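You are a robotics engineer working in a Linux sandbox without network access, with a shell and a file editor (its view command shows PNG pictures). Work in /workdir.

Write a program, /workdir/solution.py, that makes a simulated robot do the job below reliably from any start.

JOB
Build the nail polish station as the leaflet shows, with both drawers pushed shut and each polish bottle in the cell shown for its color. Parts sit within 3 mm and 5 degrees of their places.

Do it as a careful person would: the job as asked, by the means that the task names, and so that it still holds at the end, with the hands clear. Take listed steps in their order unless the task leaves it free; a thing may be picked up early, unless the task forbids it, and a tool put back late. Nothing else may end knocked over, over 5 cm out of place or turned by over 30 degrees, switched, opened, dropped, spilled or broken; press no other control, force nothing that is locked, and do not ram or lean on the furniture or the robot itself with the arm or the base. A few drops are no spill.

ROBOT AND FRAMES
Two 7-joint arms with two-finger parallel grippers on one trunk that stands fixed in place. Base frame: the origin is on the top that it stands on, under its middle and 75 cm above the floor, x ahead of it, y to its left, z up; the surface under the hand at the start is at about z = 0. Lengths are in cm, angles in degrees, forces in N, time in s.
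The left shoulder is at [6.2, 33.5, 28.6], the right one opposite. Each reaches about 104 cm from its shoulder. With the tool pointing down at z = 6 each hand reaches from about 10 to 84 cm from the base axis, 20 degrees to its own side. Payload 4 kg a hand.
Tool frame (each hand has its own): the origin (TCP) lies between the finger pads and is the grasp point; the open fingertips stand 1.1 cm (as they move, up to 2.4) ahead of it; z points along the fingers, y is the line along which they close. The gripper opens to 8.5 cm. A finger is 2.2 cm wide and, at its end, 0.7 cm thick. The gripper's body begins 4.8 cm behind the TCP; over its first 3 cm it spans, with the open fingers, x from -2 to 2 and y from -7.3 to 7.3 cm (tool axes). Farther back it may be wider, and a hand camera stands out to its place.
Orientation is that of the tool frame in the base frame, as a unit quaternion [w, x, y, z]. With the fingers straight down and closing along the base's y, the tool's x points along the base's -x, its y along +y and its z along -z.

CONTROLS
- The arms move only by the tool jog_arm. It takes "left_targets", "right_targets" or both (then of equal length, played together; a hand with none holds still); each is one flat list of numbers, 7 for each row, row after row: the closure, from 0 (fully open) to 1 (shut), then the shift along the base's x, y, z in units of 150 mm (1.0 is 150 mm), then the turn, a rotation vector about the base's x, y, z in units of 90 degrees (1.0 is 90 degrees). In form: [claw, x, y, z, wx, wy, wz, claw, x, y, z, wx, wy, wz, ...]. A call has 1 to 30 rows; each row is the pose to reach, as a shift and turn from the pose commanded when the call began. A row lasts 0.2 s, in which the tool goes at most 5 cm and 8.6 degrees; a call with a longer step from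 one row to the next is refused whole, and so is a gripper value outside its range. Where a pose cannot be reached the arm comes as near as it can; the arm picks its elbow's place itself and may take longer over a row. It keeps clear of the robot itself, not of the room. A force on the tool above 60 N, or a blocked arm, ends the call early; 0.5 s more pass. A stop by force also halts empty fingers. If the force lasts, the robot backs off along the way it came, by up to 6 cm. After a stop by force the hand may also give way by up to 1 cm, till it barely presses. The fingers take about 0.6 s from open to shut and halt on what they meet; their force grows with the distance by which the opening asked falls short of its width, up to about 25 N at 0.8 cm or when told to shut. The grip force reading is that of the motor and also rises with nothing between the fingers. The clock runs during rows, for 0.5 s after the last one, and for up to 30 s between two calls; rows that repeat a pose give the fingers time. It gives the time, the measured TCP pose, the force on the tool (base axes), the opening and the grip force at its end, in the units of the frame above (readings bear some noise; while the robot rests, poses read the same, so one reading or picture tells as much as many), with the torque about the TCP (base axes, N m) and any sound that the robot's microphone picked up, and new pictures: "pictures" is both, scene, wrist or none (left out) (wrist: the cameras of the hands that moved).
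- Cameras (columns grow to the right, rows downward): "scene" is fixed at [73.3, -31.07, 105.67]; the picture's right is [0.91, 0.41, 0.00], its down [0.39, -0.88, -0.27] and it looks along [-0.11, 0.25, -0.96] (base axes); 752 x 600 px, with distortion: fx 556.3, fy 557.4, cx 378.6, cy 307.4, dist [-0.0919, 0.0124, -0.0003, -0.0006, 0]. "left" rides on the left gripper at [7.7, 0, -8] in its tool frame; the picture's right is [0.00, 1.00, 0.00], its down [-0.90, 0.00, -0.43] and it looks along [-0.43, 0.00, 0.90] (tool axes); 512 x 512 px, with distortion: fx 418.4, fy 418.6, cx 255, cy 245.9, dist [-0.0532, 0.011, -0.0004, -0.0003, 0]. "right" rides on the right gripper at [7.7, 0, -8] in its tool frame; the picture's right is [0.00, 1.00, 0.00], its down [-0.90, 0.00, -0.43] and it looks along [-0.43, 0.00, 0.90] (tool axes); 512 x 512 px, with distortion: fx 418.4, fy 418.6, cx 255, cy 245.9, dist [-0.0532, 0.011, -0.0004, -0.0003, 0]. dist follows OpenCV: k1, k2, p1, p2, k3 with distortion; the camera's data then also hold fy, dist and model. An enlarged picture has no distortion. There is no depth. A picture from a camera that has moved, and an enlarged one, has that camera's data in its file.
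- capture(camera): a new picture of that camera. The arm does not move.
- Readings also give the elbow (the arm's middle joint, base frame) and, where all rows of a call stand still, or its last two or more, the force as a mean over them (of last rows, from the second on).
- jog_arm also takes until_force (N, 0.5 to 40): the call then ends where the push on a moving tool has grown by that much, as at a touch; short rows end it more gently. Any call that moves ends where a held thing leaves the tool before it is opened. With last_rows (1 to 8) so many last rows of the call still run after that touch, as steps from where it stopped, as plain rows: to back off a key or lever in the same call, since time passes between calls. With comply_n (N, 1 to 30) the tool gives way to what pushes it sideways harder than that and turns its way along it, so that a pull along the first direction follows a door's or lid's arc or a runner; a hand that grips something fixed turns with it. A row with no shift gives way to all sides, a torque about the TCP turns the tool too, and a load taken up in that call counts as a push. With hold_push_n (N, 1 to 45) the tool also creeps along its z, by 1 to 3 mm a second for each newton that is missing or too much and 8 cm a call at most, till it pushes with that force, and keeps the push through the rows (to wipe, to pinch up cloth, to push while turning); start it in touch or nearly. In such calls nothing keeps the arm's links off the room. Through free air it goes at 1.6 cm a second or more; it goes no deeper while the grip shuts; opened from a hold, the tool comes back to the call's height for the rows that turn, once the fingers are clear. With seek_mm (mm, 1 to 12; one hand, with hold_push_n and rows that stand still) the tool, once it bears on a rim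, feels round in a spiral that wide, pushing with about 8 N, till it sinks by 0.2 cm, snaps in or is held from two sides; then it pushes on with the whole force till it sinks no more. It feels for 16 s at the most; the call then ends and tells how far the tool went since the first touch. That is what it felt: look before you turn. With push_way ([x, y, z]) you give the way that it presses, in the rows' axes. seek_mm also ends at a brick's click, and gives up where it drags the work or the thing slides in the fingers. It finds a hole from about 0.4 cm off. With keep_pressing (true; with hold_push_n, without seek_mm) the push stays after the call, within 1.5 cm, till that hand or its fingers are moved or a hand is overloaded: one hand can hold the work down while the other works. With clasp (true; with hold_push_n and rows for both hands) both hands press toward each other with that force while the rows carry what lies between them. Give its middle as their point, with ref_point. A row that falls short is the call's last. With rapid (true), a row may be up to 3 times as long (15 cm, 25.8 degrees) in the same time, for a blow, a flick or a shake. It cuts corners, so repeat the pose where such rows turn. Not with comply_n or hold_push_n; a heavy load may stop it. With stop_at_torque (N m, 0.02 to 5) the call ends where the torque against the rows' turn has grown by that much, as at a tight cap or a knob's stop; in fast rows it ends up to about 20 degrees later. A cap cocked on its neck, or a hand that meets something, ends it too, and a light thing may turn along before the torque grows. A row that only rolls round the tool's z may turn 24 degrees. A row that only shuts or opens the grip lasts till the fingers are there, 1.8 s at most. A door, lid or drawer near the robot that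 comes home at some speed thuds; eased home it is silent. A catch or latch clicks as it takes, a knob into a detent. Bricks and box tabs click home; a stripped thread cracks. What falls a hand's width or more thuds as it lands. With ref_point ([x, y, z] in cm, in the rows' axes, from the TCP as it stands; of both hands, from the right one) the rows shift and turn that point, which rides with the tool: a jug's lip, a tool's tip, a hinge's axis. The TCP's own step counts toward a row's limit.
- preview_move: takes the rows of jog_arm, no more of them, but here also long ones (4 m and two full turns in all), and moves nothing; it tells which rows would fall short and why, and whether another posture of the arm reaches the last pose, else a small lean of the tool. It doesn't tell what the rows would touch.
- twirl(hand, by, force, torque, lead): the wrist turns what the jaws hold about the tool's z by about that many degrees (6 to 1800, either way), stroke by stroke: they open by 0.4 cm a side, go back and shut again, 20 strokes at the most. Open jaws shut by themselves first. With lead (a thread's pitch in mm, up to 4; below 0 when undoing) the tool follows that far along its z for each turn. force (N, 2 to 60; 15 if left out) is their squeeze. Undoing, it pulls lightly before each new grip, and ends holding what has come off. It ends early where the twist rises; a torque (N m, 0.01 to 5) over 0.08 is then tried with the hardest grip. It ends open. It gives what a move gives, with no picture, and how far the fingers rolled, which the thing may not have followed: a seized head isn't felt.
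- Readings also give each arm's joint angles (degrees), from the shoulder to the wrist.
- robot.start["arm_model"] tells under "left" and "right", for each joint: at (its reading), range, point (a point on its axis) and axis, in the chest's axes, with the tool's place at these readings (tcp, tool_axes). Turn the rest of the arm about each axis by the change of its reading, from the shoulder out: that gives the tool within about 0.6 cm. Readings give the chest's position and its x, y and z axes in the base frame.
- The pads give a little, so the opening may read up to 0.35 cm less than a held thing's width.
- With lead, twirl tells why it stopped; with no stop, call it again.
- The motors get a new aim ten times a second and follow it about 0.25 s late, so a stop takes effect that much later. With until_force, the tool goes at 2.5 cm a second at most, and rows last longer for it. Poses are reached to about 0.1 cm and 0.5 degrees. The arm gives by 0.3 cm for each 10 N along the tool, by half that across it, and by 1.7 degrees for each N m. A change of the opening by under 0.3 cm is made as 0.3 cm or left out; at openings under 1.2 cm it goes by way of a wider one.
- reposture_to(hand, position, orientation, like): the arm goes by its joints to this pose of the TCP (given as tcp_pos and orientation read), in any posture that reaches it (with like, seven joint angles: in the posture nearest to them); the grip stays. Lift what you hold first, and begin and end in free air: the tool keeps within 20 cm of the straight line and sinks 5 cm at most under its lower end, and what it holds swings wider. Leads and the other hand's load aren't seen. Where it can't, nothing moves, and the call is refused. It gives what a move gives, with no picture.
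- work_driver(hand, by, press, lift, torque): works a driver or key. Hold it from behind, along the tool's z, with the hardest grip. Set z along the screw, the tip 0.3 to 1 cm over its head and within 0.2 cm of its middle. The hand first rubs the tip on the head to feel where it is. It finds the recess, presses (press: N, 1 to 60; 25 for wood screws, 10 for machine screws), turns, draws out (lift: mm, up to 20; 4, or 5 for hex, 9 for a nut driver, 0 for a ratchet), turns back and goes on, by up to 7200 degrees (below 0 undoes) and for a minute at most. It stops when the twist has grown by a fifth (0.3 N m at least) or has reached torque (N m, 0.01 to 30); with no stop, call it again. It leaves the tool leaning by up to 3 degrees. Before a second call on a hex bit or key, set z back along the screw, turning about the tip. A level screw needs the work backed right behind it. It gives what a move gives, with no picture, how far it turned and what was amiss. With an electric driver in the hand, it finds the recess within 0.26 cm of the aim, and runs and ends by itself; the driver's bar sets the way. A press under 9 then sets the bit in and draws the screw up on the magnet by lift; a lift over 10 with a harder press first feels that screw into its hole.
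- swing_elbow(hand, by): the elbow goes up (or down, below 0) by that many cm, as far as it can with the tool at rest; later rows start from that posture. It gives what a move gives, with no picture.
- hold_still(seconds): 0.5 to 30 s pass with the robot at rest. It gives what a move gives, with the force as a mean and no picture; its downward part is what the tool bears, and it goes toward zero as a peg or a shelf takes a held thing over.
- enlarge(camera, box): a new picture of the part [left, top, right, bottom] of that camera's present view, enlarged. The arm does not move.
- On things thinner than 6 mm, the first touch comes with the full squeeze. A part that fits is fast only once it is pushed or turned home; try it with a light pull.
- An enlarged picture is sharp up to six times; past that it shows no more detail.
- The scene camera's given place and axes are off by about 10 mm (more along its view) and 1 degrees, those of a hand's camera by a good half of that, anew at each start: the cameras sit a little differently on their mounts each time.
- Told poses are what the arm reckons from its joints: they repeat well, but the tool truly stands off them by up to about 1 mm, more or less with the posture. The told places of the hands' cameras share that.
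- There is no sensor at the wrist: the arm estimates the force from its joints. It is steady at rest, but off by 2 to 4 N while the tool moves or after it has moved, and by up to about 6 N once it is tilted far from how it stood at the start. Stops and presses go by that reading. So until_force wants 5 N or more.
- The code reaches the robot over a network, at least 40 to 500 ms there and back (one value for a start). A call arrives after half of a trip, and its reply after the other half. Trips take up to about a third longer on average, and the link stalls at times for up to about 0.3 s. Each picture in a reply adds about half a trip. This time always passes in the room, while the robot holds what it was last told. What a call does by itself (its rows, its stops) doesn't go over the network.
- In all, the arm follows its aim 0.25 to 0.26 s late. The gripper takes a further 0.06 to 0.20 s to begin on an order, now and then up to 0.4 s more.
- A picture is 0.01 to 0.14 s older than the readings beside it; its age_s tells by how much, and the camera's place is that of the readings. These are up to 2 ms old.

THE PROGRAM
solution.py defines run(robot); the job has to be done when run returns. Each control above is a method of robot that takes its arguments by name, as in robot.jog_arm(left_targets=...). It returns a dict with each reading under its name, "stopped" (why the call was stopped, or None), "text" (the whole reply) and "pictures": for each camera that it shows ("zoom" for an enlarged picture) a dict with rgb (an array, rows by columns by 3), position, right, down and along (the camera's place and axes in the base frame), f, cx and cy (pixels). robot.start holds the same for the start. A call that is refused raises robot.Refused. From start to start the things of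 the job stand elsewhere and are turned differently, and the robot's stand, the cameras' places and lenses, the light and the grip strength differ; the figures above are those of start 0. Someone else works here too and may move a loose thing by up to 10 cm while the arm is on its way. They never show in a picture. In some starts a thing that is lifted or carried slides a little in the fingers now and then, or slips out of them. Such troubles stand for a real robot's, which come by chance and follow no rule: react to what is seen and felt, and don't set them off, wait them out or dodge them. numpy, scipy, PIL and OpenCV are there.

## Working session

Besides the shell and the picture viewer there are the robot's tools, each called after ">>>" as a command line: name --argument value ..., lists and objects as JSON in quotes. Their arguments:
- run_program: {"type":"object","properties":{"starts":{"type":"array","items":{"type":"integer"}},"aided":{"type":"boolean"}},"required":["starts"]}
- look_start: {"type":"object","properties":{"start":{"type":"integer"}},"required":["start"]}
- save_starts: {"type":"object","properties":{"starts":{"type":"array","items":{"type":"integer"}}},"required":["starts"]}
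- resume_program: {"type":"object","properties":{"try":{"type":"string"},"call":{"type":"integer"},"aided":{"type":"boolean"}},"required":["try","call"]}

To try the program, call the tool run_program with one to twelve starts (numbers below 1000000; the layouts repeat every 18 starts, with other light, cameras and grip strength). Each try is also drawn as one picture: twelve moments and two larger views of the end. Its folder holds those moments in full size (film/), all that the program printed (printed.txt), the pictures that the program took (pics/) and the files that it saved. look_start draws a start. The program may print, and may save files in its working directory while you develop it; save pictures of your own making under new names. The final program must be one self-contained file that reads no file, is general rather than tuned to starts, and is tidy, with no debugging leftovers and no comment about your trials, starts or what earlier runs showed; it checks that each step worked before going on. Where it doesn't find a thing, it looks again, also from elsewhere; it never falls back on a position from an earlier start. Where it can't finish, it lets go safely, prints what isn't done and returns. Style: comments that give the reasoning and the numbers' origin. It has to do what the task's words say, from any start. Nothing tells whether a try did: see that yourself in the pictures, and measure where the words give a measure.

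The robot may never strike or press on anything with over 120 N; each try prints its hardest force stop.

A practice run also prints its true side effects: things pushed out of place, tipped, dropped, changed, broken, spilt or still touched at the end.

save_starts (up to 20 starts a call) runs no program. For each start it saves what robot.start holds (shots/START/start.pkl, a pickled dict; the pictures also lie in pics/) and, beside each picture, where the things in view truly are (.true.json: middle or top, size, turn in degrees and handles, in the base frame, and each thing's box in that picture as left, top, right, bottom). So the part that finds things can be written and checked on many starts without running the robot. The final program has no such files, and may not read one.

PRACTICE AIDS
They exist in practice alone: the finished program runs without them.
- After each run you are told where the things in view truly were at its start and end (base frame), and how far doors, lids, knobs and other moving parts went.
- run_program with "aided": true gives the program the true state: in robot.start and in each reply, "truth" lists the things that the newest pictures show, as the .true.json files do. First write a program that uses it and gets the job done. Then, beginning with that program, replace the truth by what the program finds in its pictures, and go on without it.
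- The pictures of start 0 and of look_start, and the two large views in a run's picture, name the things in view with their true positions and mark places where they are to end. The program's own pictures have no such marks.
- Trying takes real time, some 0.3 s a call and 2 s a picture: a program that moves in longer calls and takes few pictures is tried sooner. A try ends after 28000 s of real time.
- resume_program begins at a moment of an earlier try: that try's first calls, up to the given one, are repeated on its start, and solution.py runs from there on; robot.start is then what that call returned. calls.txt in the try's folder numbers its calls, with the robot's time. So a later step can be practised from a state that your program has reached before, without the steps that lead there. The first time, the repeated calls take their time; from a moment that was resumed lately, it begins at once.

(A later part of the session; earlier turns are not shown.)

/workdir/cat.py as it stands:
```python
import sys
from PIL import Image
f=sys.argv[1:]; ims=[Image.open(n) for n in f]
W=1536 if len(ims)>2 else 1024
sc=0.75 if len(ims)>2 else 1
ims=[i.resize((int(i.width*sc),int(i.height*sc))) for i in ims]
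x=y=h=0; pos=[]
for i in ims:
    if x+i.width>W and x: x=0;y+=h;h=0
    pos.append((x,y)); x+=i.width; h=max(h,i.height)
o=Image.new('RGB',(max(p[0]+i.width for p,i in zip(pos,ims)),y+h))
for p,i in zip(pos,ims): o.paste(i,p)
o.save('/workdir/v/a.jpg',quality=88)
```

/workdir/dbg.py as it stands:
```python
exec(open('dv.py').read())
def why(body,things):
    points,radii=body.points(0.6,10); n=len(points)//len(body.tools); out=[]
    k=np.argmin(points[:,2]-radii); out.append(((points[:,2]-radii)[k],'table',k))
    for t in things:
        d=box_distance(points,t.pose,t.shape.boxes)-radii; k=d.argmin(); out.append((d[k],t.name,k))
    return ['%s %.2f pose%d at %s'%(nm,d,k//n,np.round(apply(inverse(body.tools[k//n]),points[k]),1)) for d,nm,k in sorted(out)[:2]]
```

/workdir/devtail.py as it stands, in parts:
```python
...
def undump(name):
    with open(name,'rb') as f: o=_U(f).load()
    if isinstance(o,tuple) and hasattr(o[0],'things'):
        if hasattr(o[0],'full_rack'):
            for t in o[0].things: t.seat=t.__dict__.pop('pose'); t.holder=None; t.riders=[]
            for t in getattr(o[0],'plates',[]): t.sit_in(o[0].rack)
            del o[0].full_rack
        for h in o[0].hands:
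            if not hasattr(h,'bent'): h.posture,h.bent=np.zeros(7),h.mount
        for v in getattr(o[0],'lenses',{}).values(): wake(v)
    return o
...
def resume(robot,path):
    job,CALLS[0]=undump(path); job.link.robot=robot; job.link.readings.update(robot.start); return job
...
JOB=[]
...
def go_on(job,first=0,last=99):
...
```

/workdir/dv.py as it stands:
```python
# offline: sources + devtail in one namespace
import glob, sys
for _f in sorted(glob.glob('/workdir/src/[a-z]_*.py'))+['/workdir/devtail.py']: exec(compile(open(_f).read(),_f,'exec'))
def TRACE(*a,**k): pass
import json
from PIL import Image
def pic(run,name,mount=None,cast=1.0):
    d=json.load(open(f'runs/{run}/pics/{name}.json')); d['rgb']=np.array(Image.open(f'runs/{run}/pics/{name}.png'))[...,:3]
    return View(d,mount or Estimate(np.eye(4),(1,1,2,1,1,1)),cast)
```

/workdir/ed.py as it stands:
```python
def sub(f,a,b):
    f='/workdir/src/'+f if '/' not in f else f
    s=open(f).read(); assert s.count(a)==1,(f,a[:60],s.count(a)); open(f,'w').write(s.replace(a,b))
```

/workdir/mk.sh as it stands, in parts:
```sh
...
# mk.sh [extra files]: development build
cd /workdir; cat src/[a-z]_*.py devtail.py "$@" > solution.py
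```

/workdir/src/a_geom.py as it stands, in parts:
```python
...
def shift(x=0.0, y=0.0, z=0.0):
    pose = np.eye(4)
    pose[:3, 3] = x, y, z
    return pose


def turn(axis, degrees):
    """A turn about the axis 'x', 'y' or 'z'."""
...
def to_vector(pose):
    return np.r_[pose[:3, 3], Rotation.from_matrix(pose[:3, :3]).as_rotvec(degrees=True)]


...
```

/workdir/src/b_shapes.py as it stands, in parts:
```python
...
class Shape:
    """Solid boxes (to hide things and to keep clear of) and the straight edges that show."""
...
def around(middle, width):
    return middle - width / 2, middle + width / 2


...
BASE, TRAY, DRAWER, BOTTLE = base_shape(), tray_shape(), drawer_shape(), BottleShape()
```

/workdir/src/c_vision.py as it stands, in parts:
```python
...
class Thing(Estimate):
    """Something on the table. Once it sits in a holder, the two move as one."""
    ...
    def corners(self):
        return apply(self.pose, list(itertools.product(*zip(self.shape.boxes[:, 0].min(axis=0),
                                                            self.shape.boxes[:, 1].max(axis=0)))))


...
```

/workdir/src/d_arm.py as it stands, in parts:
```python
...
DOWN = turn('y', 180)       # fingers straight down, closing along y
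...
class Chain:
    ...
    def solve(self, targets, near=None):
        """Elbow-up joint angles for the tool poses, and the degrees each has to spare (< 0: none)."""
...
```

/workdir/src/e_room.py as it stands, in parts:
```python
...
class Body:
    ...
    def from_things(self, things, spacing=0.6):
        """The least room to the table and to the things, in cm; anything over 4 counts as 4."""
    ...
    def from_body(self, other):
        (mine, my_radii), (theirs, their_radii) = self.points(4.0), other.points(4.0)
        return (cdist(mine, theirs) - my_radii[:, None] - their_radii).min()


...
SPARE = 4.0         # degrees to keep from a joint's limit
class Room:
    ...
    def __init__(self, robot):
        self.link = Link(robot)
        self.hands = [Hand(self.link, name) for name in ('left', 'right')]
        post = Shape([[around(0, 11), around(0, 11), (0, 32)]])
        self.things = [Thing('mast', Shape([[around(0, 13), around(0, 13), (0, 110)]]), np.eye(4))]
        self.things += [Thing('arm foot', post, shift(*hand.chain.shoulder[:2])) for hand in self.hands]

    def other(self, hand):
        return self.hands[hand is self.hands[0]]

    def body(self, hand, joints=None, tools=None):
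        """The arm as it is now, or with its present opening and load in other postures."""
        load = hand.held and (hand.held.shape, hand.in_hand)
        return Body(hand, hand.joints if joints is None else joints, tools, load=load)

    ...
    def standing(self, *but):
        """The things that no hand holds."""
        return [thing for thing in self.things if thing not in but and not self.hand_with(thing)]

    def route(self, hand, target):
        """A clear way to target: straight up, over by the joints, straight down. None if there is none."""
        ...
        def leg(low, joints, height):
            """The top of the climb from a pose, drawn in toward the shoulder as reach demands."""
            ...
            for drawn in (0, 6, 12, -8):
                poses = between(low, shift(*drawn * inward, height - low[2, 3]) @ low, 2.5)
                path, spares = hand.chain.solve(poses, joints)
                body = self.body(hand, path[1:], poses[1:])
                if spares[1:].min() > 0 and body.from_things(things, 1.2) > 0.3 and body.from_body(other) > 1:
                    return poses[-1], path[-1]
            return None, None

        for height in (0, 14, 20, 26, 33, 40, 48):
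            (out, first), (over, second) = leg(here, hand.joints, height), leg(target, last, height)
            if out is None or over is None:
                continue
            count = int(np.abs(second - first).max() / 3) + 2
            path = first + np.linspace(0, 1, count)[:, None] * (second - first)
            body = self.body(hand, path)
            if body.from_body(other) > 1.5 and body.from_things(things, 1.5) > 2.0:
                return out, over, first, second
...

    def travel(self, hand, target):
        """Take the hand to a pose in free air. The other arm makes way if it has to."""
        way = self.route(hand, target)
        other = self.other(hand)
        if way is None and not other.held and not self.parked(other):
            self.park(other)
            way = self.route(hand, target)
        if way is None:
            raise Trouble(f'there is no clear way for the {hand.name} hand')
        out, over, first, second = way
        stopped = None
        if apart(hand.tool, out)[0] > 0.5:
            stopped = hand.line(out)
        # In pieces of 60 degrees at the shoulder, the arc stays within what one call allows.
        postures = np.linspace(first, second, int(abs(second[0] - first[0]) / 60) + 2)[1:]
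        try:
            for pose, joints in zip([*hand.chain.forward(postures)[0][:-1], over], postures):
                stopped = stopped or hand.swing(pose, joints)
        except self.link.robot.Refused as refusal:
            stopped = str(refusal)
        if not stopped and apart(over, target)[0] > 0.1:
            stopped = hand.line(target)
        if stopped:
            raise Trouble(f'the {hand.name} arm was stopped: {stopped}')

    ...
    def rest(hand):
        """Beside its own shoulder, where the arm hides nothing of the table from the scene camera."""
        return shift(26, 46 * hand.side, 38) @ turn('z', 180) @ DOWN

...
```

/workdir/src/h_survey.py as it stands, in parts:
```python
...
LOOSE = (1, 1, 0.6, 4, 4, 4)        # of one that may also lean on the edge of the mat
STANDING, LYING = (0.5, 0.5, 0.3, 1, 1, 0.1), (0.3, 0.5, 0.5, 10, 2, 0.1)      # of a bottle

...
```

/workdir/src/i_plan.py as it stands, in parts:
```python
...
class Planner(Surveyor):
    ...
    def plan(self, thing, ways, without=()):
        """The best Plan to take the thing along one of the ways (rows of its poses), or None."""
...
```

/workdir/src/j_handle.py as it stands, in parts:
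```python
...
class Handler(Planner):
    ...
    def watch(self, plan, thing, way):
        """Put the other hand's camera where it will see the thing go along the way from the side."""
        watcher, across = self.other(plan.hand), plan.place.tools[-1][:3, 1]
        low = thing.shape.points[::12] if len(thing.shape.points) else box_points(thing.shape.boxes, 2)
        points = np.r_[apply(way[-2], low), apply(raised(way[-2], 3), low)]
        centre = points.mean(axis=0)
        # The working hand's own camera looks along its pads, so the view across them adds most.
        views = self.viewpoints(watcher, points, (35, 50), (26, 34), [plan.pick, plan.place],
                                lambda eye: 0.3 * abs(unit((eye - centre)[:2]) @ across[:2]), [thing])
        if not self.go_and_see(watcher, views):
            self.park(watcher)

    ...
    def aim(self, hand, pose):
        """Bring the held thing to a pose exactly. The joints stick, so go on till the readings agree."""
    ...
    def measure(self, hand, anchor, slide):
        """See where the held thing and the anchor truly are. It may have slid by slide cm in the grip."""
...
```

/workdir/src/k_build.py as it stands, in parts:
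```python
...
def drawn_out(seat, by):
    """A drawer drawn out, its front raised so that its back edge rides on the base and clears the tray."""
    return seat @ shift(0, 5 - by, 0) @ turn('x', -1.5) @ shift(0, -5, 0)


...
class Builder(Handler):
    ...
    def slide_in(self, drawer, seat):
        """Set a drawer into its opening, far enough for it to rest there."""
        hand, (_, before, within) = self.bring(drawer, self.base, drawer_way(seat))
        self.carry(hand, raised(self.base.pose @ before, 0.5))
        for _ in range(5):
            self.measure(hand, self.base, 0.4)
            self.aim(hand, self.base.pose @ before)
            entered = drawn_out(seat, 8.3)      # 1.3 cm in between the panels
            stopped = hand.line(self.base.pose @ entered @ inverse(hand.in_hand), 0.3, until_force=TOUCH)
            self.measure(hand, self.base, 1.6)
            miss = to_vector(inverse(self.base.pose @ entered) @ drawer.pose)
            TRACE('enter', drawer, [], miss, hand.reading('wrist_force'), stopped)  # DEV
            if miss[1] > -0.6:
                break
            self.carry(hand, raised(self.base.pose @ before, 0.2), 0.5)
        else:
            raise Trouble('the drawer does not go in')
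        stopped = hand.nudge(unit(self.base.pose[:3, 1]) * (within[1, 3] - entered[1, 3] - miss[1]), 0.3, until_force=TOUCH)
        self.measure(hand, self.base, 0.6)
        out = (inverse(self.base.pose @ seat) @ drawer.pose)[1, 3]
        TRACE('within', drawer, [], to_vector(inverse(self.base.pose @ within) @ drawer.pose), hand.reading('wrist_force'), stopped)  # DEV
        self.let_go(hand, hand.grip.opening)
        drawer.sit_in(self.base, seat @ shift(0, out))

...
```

View /workdir/v/a.jpg

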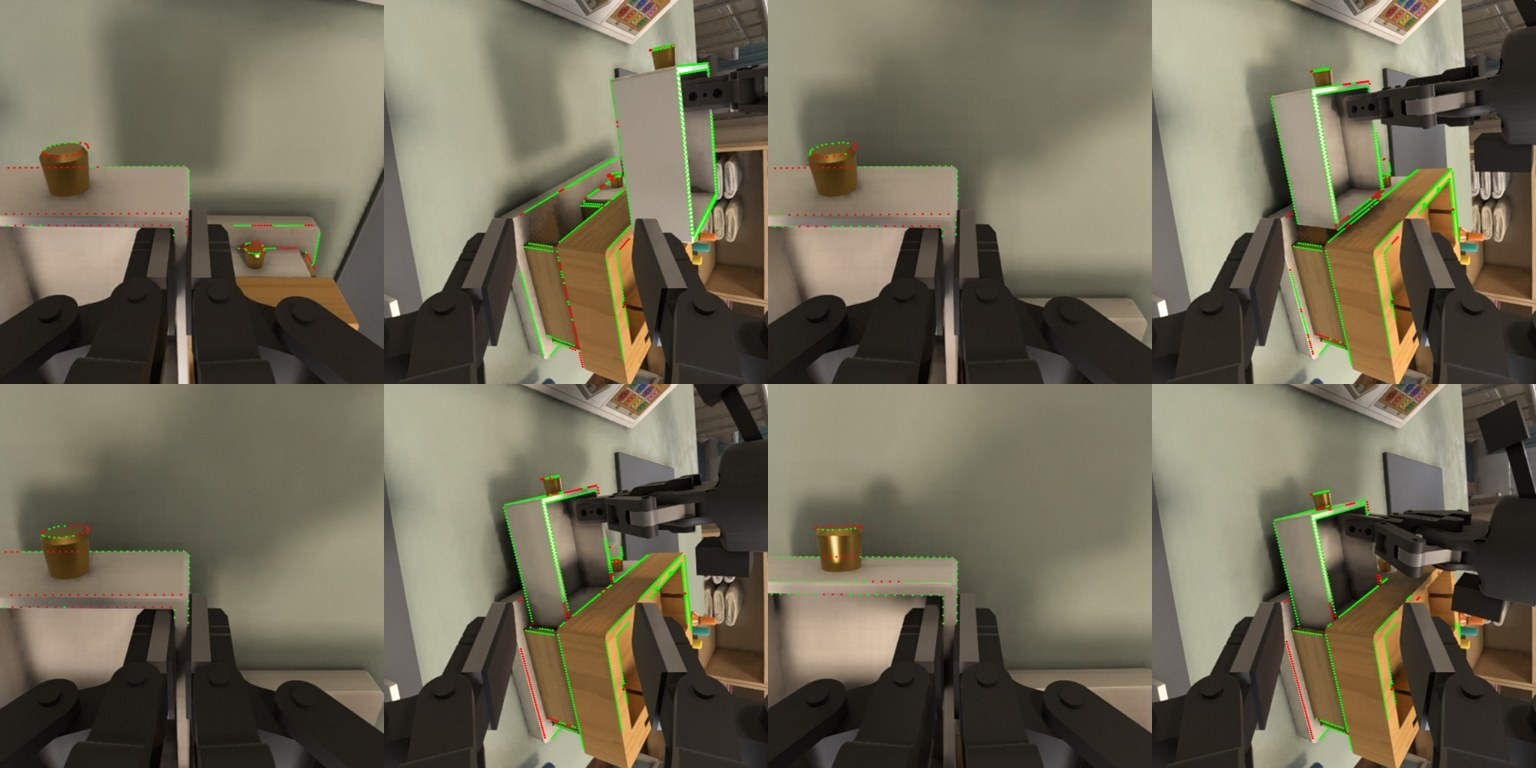

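>>> resume_program --try "019_start0" --call 422 --aided true

```text
start 0: the program ran to its end; ended at 778 s after 91 calls; force stops 0; side effects: none; picture: runs/021_start0/film.png
truly, at the start (base frame, cm): station base middle [51.5, -2.4, 0.9], turned -82.0 degrees; short panel middle [51.8, -43.0, 3.1], turned 90.0 degrees; short panel middle [51.8, -35.0, 3.1], turned 90.0 degrees; short panel middle [51.8, -27.0, 3.1], turned 90.0 degrees; long panel middle [43.5, -33.0, 3.1], turned 90.0 degrees; bamboo tray middle [38.2, 23.0, 2.8], turned 90.0 degrees; small drawer middle [51.7, 17.0, 2.7], turned 90.0 degrees; small drawer middle [53.0, 36.7, 2.6], turned 6.0 degrees; long divider middle [39.5, -33.0, 1.9], turned 90.0 degrees; short divider middle [51.8, -39.0, 1.9], turned 90.0 degrees; short divider middle [51.8, -31.0, 1.9], turned 90.0 degrees; short divider middle [51.8, -23.0, 1.9], turned 90.0 degrees; polish bottle middle [61.1, -27.3, 4.8], turned -125.0 degrees; polish bottle middle [61.5, 32.0, 4.4], turned 90.0 degrees; polish bottle middle [61.5, 20.0, 4.4], turned 90.0 degrees; polish bottle middle [52.8, -49.7, 3.6], turned -80.0 degrees
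truly, at the end (base frame, cm): station base middle [51.5, -2.4, 0.9], turned -82.0 degrees; short panel middle [52.9, -11.1, 3.5], turned 98.0 degrees; long panel middle [57.0, -1.5, 3.5], turned 98.0 degrees; bamboo tray middle [52.1, -2.3, 7.8], turned -81.0 degrees; small drawer middle [50.4, 2.0, 3.7], turned -82.0 degrees; long divider middle [51.1, -2.4, 8.3], turned 98.0 degrees; short divider middle [51.8, -6.6, 8.3], turned 99.0 degrees; short divider middle [51.1, -2.4, 8.3], turned 99.0 degrees; short divider middle [50.5, 1.8, 8.3], turned 98.0 degrees; polish bottle middle [61.1, -27.3, 4.8], turned -125.0 degrees; polish bottle middle [61.5, 32.0, 4.4], turned 90.0 degrees; polish bottle middle [61.5, 20.0, 4.4], turned 90.0 degrees; polish bottle middle [52.8, -49.7, 3.6], turned -80.0 degrees; polish bottle middle [52.3, 4.1, 10.4], turned 53.0 degrees; polish bottle middle [53.0, 0.0, 10.4], turned -83.0 degrees; polish bottle middle [61.5, 14.0, 4.4], turned 90.0 degrees
no grip on the blue bottle suits both where it is and where it goes
there is no clear way for the left hand
FAILED 14 the purple bottle there is no clear way for the left hand
real 189 cpu 20
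```

```bash
cd /workdir; grep -vE " (bottle (teal|blue|pur)|confirm)" runs/021_start0/trace.txt | cut -c1-150 | tail -52; cd runs/021_start0/tr; ls | tr '\n' ' '
```

```text
1 c422 t641 plan teal bottle left [-0 0 7.3 0 180 0] 14 0.16
4 c427 t650 refit teal bottle True
5 c427 t650 approach teal bottle 0.55 0.32
8 c429 t653 refit teal bottle True
9 c429 t653 approach teal bottle 0.47 0.39
10 c431 t656 grip teal bottle 1.48 1.45
11 c435 t660 measure teal bottle [0.2 0.01 -0.35 -0.68 -1.33 -0.02] [-0.15 0.34 -0.11 0.11 0.02 0.8]
14 c436 t663 CK  over teal bottle
15 c439 t664 measure teal bottle [0.24 0.01 -0.38 -0.42 -1.44 0.07] [-0.04 0.03 -0.01 0.06 0.02 0.2]
18 c443 t669 aim teal bottle 4 [0.05 -0.04]
19 c444 t672 lower teal bottle [-0.03 -0.05 -3.26 0.24 -0.28 -0.55] 0.07 [-2 -0.4 5.9] None
20 c446 t672 measure teal bottle [0.17 0.01 -0.29 -0.33 -2.06 0.05] [-0.02 0.01 0.03 -0.01 0.04 -0]
23 c446 t672 home teal bottle 0.03 -0.03 [-0 -0 -0.03 -0.03 -0.38 -0.29]
24 c450 t677 verify teal bottle 0.06 -0.02 [-0.06 0.01 -0.02 0.14 0.06 -0.01]
27 c450 t677 CK  12 the teal bottle
28 c450 t677 trouble  no grip on the blue bottle suits both where it is and where it goes
29 c450 t677 CK  trouble
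30 c450 t677 plan blue bottle right [1.57 0 2 -0 -90 -0] 105 3.16
33 c457 t698 refit blue bottle True
34 c457 t698 approach blue bottle 0.29 0.96
37 c459 t700 refit blue bottle True
38 c459 t700 approach blue bottle 0.25 1.6
39 c461 t703 grip blue bottle 3.32 3.4
40 c467 t710 measure blue bottle [0.08 0 -0.1 -0.03 -0.4 -0.21] [-0.04 0.14 0.05 -0.16 -0.07 -0.04]
42 c468 t712 CK  over blue bottle
43 c471 t713 measure blue bottle [-0 0.02 -0.03 0.07 -0.88 -0.17] [0.01 0.06 -0 -0.06 -0.01 -0.02]
45 c472 t716 lower blue bottle [0.04 0.03 -1.4 0.63 0.32 -0.04] -0.07 [-1.8 -0.7 5.5] None
48 c475 t720 refit blue bottle True
49 c475 t720 plan blue bottle left [-1.43 0 6.53 0 120 0] 8 5.64
52 c481 t733 refit blue bottle True
53 c481 t733 approach blue bottle 0.36 1.45
56 c483 t735 refit blue bottle True
57 c483 t735 approach blue bottle 0.38 1.87
58 c485 t739 grip blue bottle 1.52 1.45
59 c492 t750 measure blue bottle [-0.11 -0.03 0.11 -0.72 1.15 1.05] [-0.02 0.09 -0.05 -0.15 -0.03 0.19]
62 c493 t752 CK  over blue bottle
63 c496 t754 measure blue bottle [-0.11 -0.02 0.07 -0.61 1.39 0.91] [0.01 0.07 -0 0.02 -0.11 0.16]
66 c502 t759 aim blue bottle 5 [0.07 0.08]
67 c503 t762 lower blue bottle [-0.04 -0.11 -3.26 0.09 -0.13 -0.06] 0.08 [0.9 0.7 4.5] None
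68 c505 t762 measure blue bottle [-0.1 -0.01 0.06 -0.21 2.53 0.5] [0.04 0.05 -0.03 0.01 -0.03 0.05]
71 c505 t762 home blue bottle 0.04 0.01 [-0.01 -0.04 0.01 -0.21 0.47 0.03]
72 c509 t767 verify blue bottle 0.09 0.03 [0.03 -0.09 0.03 -0.43 0.14 -0.02]
75 c509 t767 CK  13 the blue bottle
76 c509 t767 plan purple bottle left [-0 0 7.3 0 180 0] 14 0.15
77 c512 t775 trouble  there is no clear way for the left hand
78 c512 t775 CK  trouble
004_refit.jpg 008_refit.jpg 011_measure.jpg 015_measure.jpg 020_measure.jpg 024_verify.jpg 033_refit.jpg 037_refit.jpg 040_measure.jpg 043_measure.jpg 048_refit.jpg 052_refit.jpg 056_refit.jpg 059_measure.jpg 063_measure.jpg 068_measure.jpg 072_verify.jpg 
```

```bash
cd /workdir/runs/021_start0/tr; python ../../../cat.py 004_refit.jpg 008_refit.jpg 015_measure.jpg 043_measure.jpg 063_measure.jpg; cd /workdir; python - <<'E'
exec(open('dbg.py').read())
job,_=undump('runs/021_start0/ck_512.pkl')
for h in job.hands: print(h.name,to_vector(h.tool),h.joints,why(job.body(h),job.standing()))
print(job.body(job.hands[0]).from_body(job.body(job.hands[1])))
for c,b in job.bottles.items(): print(c,to_vector(b.pose))
job,_=undump('runs/021_start0/ck_475.pkl') if os.path.exists('runs/021_start0/ck_475.pkl') else (None,0)
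E
```

```text
left [46.79 -5.15 16.19 -40.09 112.73 23.13] [74.1 56.3 7 76.1 52.4 80.5 46.7] ['mast 1.66 pose0 at [-17 33.2 -28]', 'tray 4.22 pose0 at [1.1 2.1 2.3]']
right [25.95 -46.06 38.04 -179.94 -0.27 -0] [-31.3 -10.5 1.7 102.1 0.4 88.5 33.1] ['arm foot 14.22 pose0 at [-1.1 -3.1 2.1]', 'mast 16.99 pose0 at [-26.7 -16.6 -31.8]']
10.917478379648653
red [61.51 -27.22 1.12 -0.2 0.15 0]
orange [61.12 32.28 0.65 -0.14 -0.17 -0]
yellow [61.31 20.18 0.7 -0.49 -0.36 0]
green [53.51 -49.74 -0.13 -0.31 -0.29 0]
teal [52.29 4 6.8 0.17 -0.22 128.7]
blue [52.93 -0.2 6.78 0.23 -0.03 38.7]
purple [61.37 14.18 0.7 -0.29 -0.14 -0]
pink [62.76 -48.54 1.5 71.16 68.85 -70.37]
```

View /workdir/v/a.jpg

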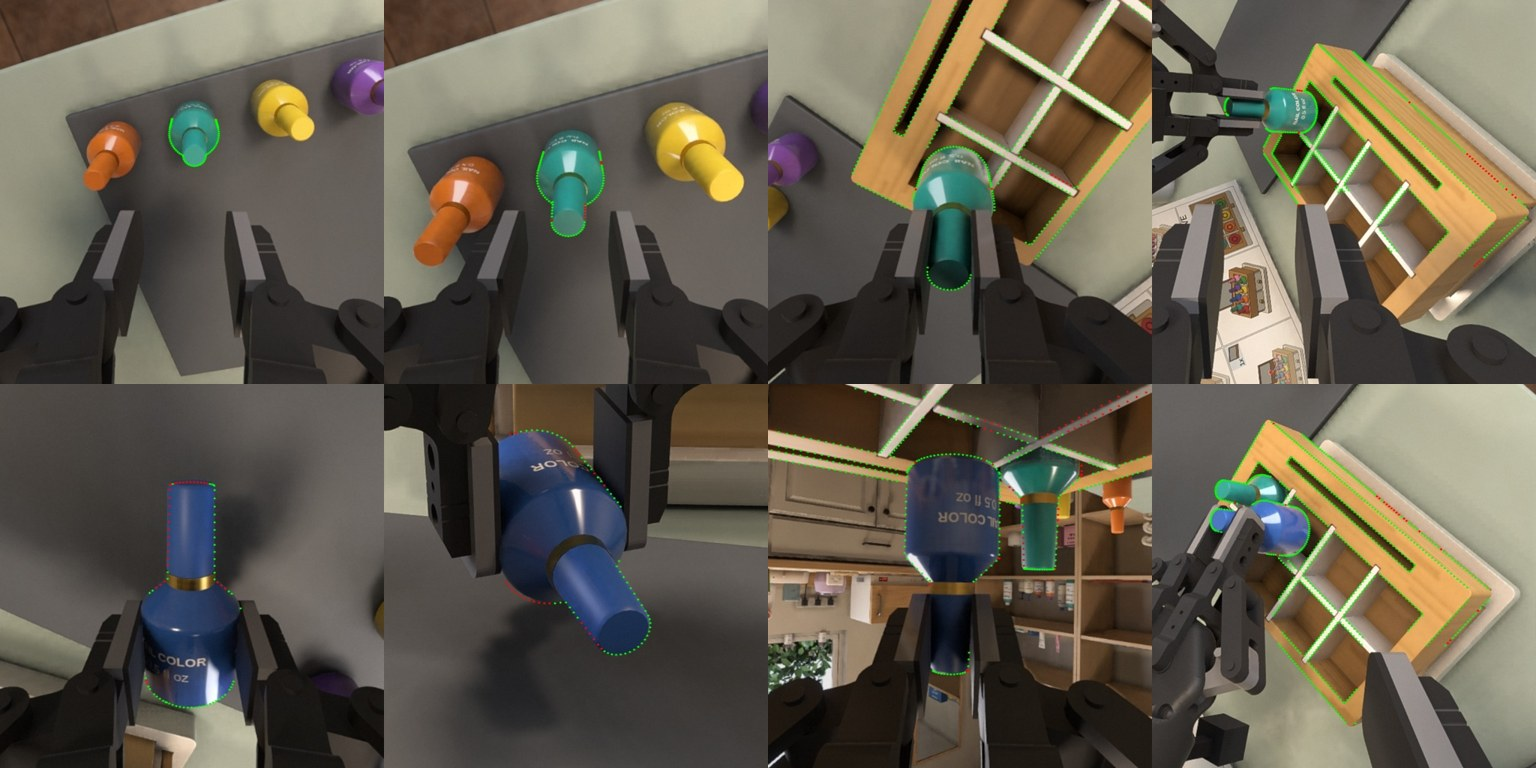

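```bash
cd /workdir; python - <<'E'
from ed import sub
f='e_room.py'
s=open('src/'+f).read()
a=s.index("        for height in (0, 14"); b=s.index("    def travel(")
s=s[:a]+'''        def clear(first, second):
            """Whether a swing keeps 2 cm from things, or at least what one of its ends has."""
            path = np.linspace(first, second, int(np.abs(second - first).max() / 3) + 2)
            body = self.body(hand, path)
            if body.from_body(other) < 1.5:
                return False
            return (body.from_things([thing for thing in things if thing not in self.trunk], 1.5) > 2.0
                    and body.from_things(self.trunk, 4) > -0.5)

        climbs = []
        for height in (0, 14, 20, 26, 33, 40, 48):
            (out, first), (over, second) = leg(here, hand.joints, height), leg(target, last, height)
            if out is not None and over is not None:
                climbs.append((out, over, first, second))
                if clear(first, second):
                    return out, over, [first, second]
        # Failing that, by way of an upright hand high up, out in front of the shoulder.
        vias, spares = hand.chain.solve([shift(*hand.chain.shoulder[:2]) @ turn('z', heading) @ shift(reach, 0, 38)
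                                         @ turn('z', 180) @ DOWN for heading in (0, -40, 40) for reach in (45, 30)])
        for (out, over, first, second), via in itertools.product(climbs, vias[spares > SPARE]):
            via = np.r_[via[:6], (first[6] + second[6]) / 2]
            if clear(first, via) and clear(via, second):
                return out, over, [first, via, second]
        return None

'''+s[b:]
s=s.replace('''            """Whether a swing keeps 2 cm from things, or at least what one of its ends has."""
''','''            """Whether a swing has room. The robot keeps clear of its trunk by itself, so that needs less."""
''')
s=s.replace('''        out, over, first, second = way
''','''        out, over, corners = way
''')
s=s.replace('''        postures = np.linspace(first, second, int(abs(second[0] - first[0]) / 60) + 2)[1:]
''','''        postures = np.concatenate([np.linspace(first, second, int(abs(second[0] - first[0]) / 60) + 2)[1:]
                                   for first, second in zip(corners, corners[1:])])
''')
s=s.replace('''        self.things = [Thing('mast', Shape([[around(0, 13), around(0, 13), (0, 110)]]), np.eye(4))]
        self.things += [Thing('arm foot', post, shift(*hand.chain.shoulder[:2])) for hand in self.hands]
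''','''        self.trunk = [Thing('mast', Shape([[around(0, 13), around(0, 13), (0, 110)]]), np.eye(4))]
        self.trunk += [Thing('arm foot', post, shift(*hand.chain.shoulder[:2])) for hand in self.hands]
        self.things = list(self.trunk)
''')
open('src/'+f,'w').write(s)
sub('h_survey.py','STANDING, LYING = (0.5, 0.5, 0.3, 1, 1, 0.1), (0.3, 0.5, 0.5, 10, 2, 0.1)','STANDING, LYING = (0.5, 0.5, 0.1, 1, 1, 0.1), (0.15, 0.5, 0.5, 10, 2, 0.1)')
s=open('devtail.py').read()
s=s.replace("        for h in o[0].hands:\n","        o[0].trunk=o[0].things[:3]\n        for h in o[0].hands:\n")
open('devtail.py','w').write(s)
f='j_handle.py'
sub(f,'''        watcher, across = self.other(plan.hand), plan.place.tools[-1][:3, 1]
''','''        # The working hand's own camera looks along its pads, so the view across them adds most.
        # A drawer, though, hides its opening from that camera, and has to be lined up sideways.
        watcher, across = self.other(plan.hand), way[-1][:3, 1] if thing.shape is DRAWER else plan.place.tools[-1][:3, 1]
''')
sub(f,'''        # The working hand's own camera looks along its pads, so the view across them adds most.
        views''','''        views''')
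f='k_build.py'
sub(f,'''        for _ in range(5):
            self.measure(hand, self.base, 0.4)
            self.aim(hand, self.base.pose @ before)
            entered = drawn_out(seat, 8.3)      # 1.3 cm in between the panels
''','''        for aside in (0, 0.15, -0.15, 0.3, -0.3):      # the opening leaves 0.1 a side
            self.measure(hand, self.base, 0.4)
            self.aim(hand, self.base.pose @ shift(aside) @ before)
            entered = shift(aside) @ drawn_out(seat, 8.3)      # 1.3 cm in between the panels
''')
E
python - <<'E'
exec(open('dbg.py').read())
job,_=undump('runs/021_start0/ck_512.pkl'); h=job.hands[0]
t=time.time(); r=job.route(h,job.rest(h)); print(r and len(r[2]),time.time()-t)
E
cat > exp.py <<'E'
def run(robot):
    job=resume(robot,'/workdir/runs/021_start0/ck_509.pkl'); JOB.append(job)
    go_on(job,14)
E
./mk.sh exp.py
```

```text
2 0.13432836532592773
```

>>> resume_program --try "021_start0" --call 509 --aided true

```text
start 0: the program ran to its end; ended at 839 s after 53 calls; force stops 0; side effects: pink lacquer is still touched; picture: runs/022_start0/film.png
truly, at the start (base frame, cm): station base middle [51.5, -2.4, 0.9], turned -82.0 degrees; short panel middle [51.8, -43.0, 3.1], turned 90.0 degrees; short panel middle [51.8, -35.0, 3.1], turned 90.0 degrees; short panel middle [51.8, -27.0, 3.1], turned 90.0 degrees; long panel middle [43.5, -33.0, 3.1], turned 90.0 degrees; bamboo tray middle [38.2, 23.0, 2.8], turned 90.0 degrees; small drawer middle [51.7, 17.0, 2.7], turned 90.0 degrees; small drawer middle [53.0, 36.7, 2.6], turned 6.0 degrees; long divider middle [39.5, -33.0, 1.9], turned 90.0 degrees; short divider middle [51.8, -39.0, 1.9], turned 90.0 degrees; short divider middle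 [51.8, -31.0, 1.9], turned 90.0 degrees; short divider middle [51.8, -23.0, 1.9], turned 90.0 degrees; polish bottle middle [61.1, -27.3, 4.8], turned -125.0 degrees; polish bottle middle [61.5, 32.0, 4.4], turned 90.0 degrees; polish bottle middle [61.5, 20.0, 4.4], turned 90.0 degrees; polish bottle middle [52.8, -49.7, 3.6], turned -80.0 degrees
truly, at the end (base frame, cm): station base middle [51.5, -2.4, 0.9], turned -82.0 degrees; short panel middle [52.9, -11.0, 3.5], turned 98.0 degrees; bamboo tray middle [52.1, -2.2, 7.8], turned -81.0 degrees; long divider middle [51.1, -2.4, 8.3], turned 98.0 degrees; short divider middle [51.8, -6.6, 8.3], turned 99.0 degrees; short divider middle [51.1, -2.4, 8.3], turned 99.0 degrees; short divider middle [50.5, 1.8, 8.3], turned 98.0 degrees; polish bottle middle [61.1, -27.3, 4.8], turned -125.0 degrees; polish bottle middle [61.5, 32.0, 4.4], turned 90.0 degrees; polish bottle middle [61.5, 20.0, 4.4], turned 90.0 degrees; polish bottle middle [52.8, -49.7, 3.6], turned -80.0 degrees; polish bottle middle [52.3, 4.1, 10.4], turned 53.0 degrees; polish bottle middle [61.7, -16.5, 1.7], turned 8.0 degrees; polish bottle middle [53.6, -4.2, 10.4], turned 53.0 degrees; polish bottle middle [27.8, -46.0, 35.3], turned -111.0 degrees; small mirror middle [35.5, -33.0, 5.9], turned 90.0 degrees
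the right arm was stopped: it found no way there; nothing moved
the right arm was stopped: it found no way there; nothing moved
the right arm was stopped: it found no way there; nothing moved
the right arm was stopped: it found no way there; nothing moved
the right arm was stopped: it found no way there; nothing moved
the right arm was stopped: it found no way there; nothing moved
FAILED 15 the pink bottle the right arm was stopped: it found no way there; nothing moved
real 102 cpu 11
```

```bash
cd /workdir; grep -vE " (bottle (teal|blue|pur|pink)|confirm)" runs/022_start0/trace.txt | cut -c1-150 | head -30; python cat.py runs/022_start0/film/11*.png runs/022_start0/tr/*verify.jpg; sed -n 448,470p runs/022_start0/calls.txt | tr '\n' ';'; echo; sed -n 448,470p runs/021_start0/calls.txt | tr '\n' ';'
```

```text
1 c509 t767 plan purple bottle left [-0 0 7.3 0 180 0] 14 0.15
4 c516 t778 refit purple bottle True
5 c516 t778 approach purple bottle 0.43 0.54
8 c518 t780 refit purple bottle True
9 c518 t780 approach purple bottle 0.41 0.53
10 c520 t784 grip purple bottle 1.48 1.45
11 c526 t790 measure purple bottle [0.06 -0 -0.03 -0.42 -0.13 0.09] [-0.04 0.36 -0.1 0.24 -0.04 0.81]
14 c527 t792 CK  over purple bottle
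15 c530 t794 measure purple bottle [0.14 0 -0.12 -0.39 -0.69 0.04] [-0.04 0.02 -0.04 0.07 -0.05 0.21]
18 c531 t796 aim purple bottle 1 [0.03 -0.06]
19 c532 t799 lower purple bottle [0.03 0 -3.24 0.03 0.03 0.17] 0.09 [-1 -1.2 4.6] None
20 c534 t799 measure purple bottle [0.05 -0 0 -0.38 -0.45 -0.03] [0.02 0 0 -0.03 -0.03 0.05]
23 c534 t799 home purple bottle 0.1 -0.03 [-0.07 -0.07 -0.03 0.04 0.49 -0.12]
24 c538 t804 verify purple bottle 0.11 -0.02 [-0.1 -0.04 -0.02 0.11 0.03 0.03]
27 c538 t804 CK  14 the purple bottle
28 c538 t804 plan pink bottle right [-1.43 0 6.53 0 120 0] 11 6.09
31 c543 t814 refit pink bottle True
32 c543 t814 approach pink bottle 0.65 0.31
35 c545 t817 refit pink bottle True
36 c545 t817 approach pink bottle 0.68 0.96
37 c547 t820 grip pink bottle 1.48 1.45
38 c549 t824 trouble  the right arm was stopped: it found no way there; nothing moved
39 c549 t824 CK  trouble
40 c552 t834 settle base 0.93 1211
41 c552 t834 trouble  the right arm was stopped: it found no way there; nothing moved
42 c552 t834 CK  trouble
43 c553 t834 settle base 0.93 1211
44 c553 t834 trouble  the right arm was stopped: it found no way there; nothing moved
45 c553 t834 CK  trouble
46 c554 t834 settle base 0.93 1211
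448 677.3 s jog_arm;449 677.5 s capture;450 677.7 s enlarge;451 688.6 s reposture_to;452 692.8 s reposture_to;453 694.2 s jog_arm;454 697.3 s reposture_to;455 698.1 s jog_arm;456 698.2 s capture;457 698.6 s capture;458 700.4 s jog_arm;459 700.5 s capture;460 702.6 s jog_arm;461 703.8 s jog_arm;462 705.6 s jog_arm;463 707.2 s jog_arm;464 709.4 s reposture_to;465 710.8 s jog_arm;466 711.1 s capture;467 711.3 s enlarge;468 712.6 s jog_arm;469 713.8 s jog_arm;470 714.1 s capture;
448 677.3 s jog_arm;449 677.5 s capture;450 677.7 s enlarge;451 688.6 s reposture_to;452 692.8 s reposture_to;453 694.2 s jog_arm;454 697.3 s reposture_to;455 698.1 s jog_arm;456 698.2 s capture;457 698.6 s capture;458 700.4 s jog_arm;459 700.5 s capture;460 702.6 s jog_arm;461 703.8 s jog_arm;462 705.9 s jog_arm;463 707.2 s jog_arm;464 709.5 s reposture_to;465 710.9 s jog_arm;466 711.2 s capture;467 711.4 s enlarge;468 712.7 s jog_arm;469 713.9 s jog_arm;470 714.2 s capture;
```

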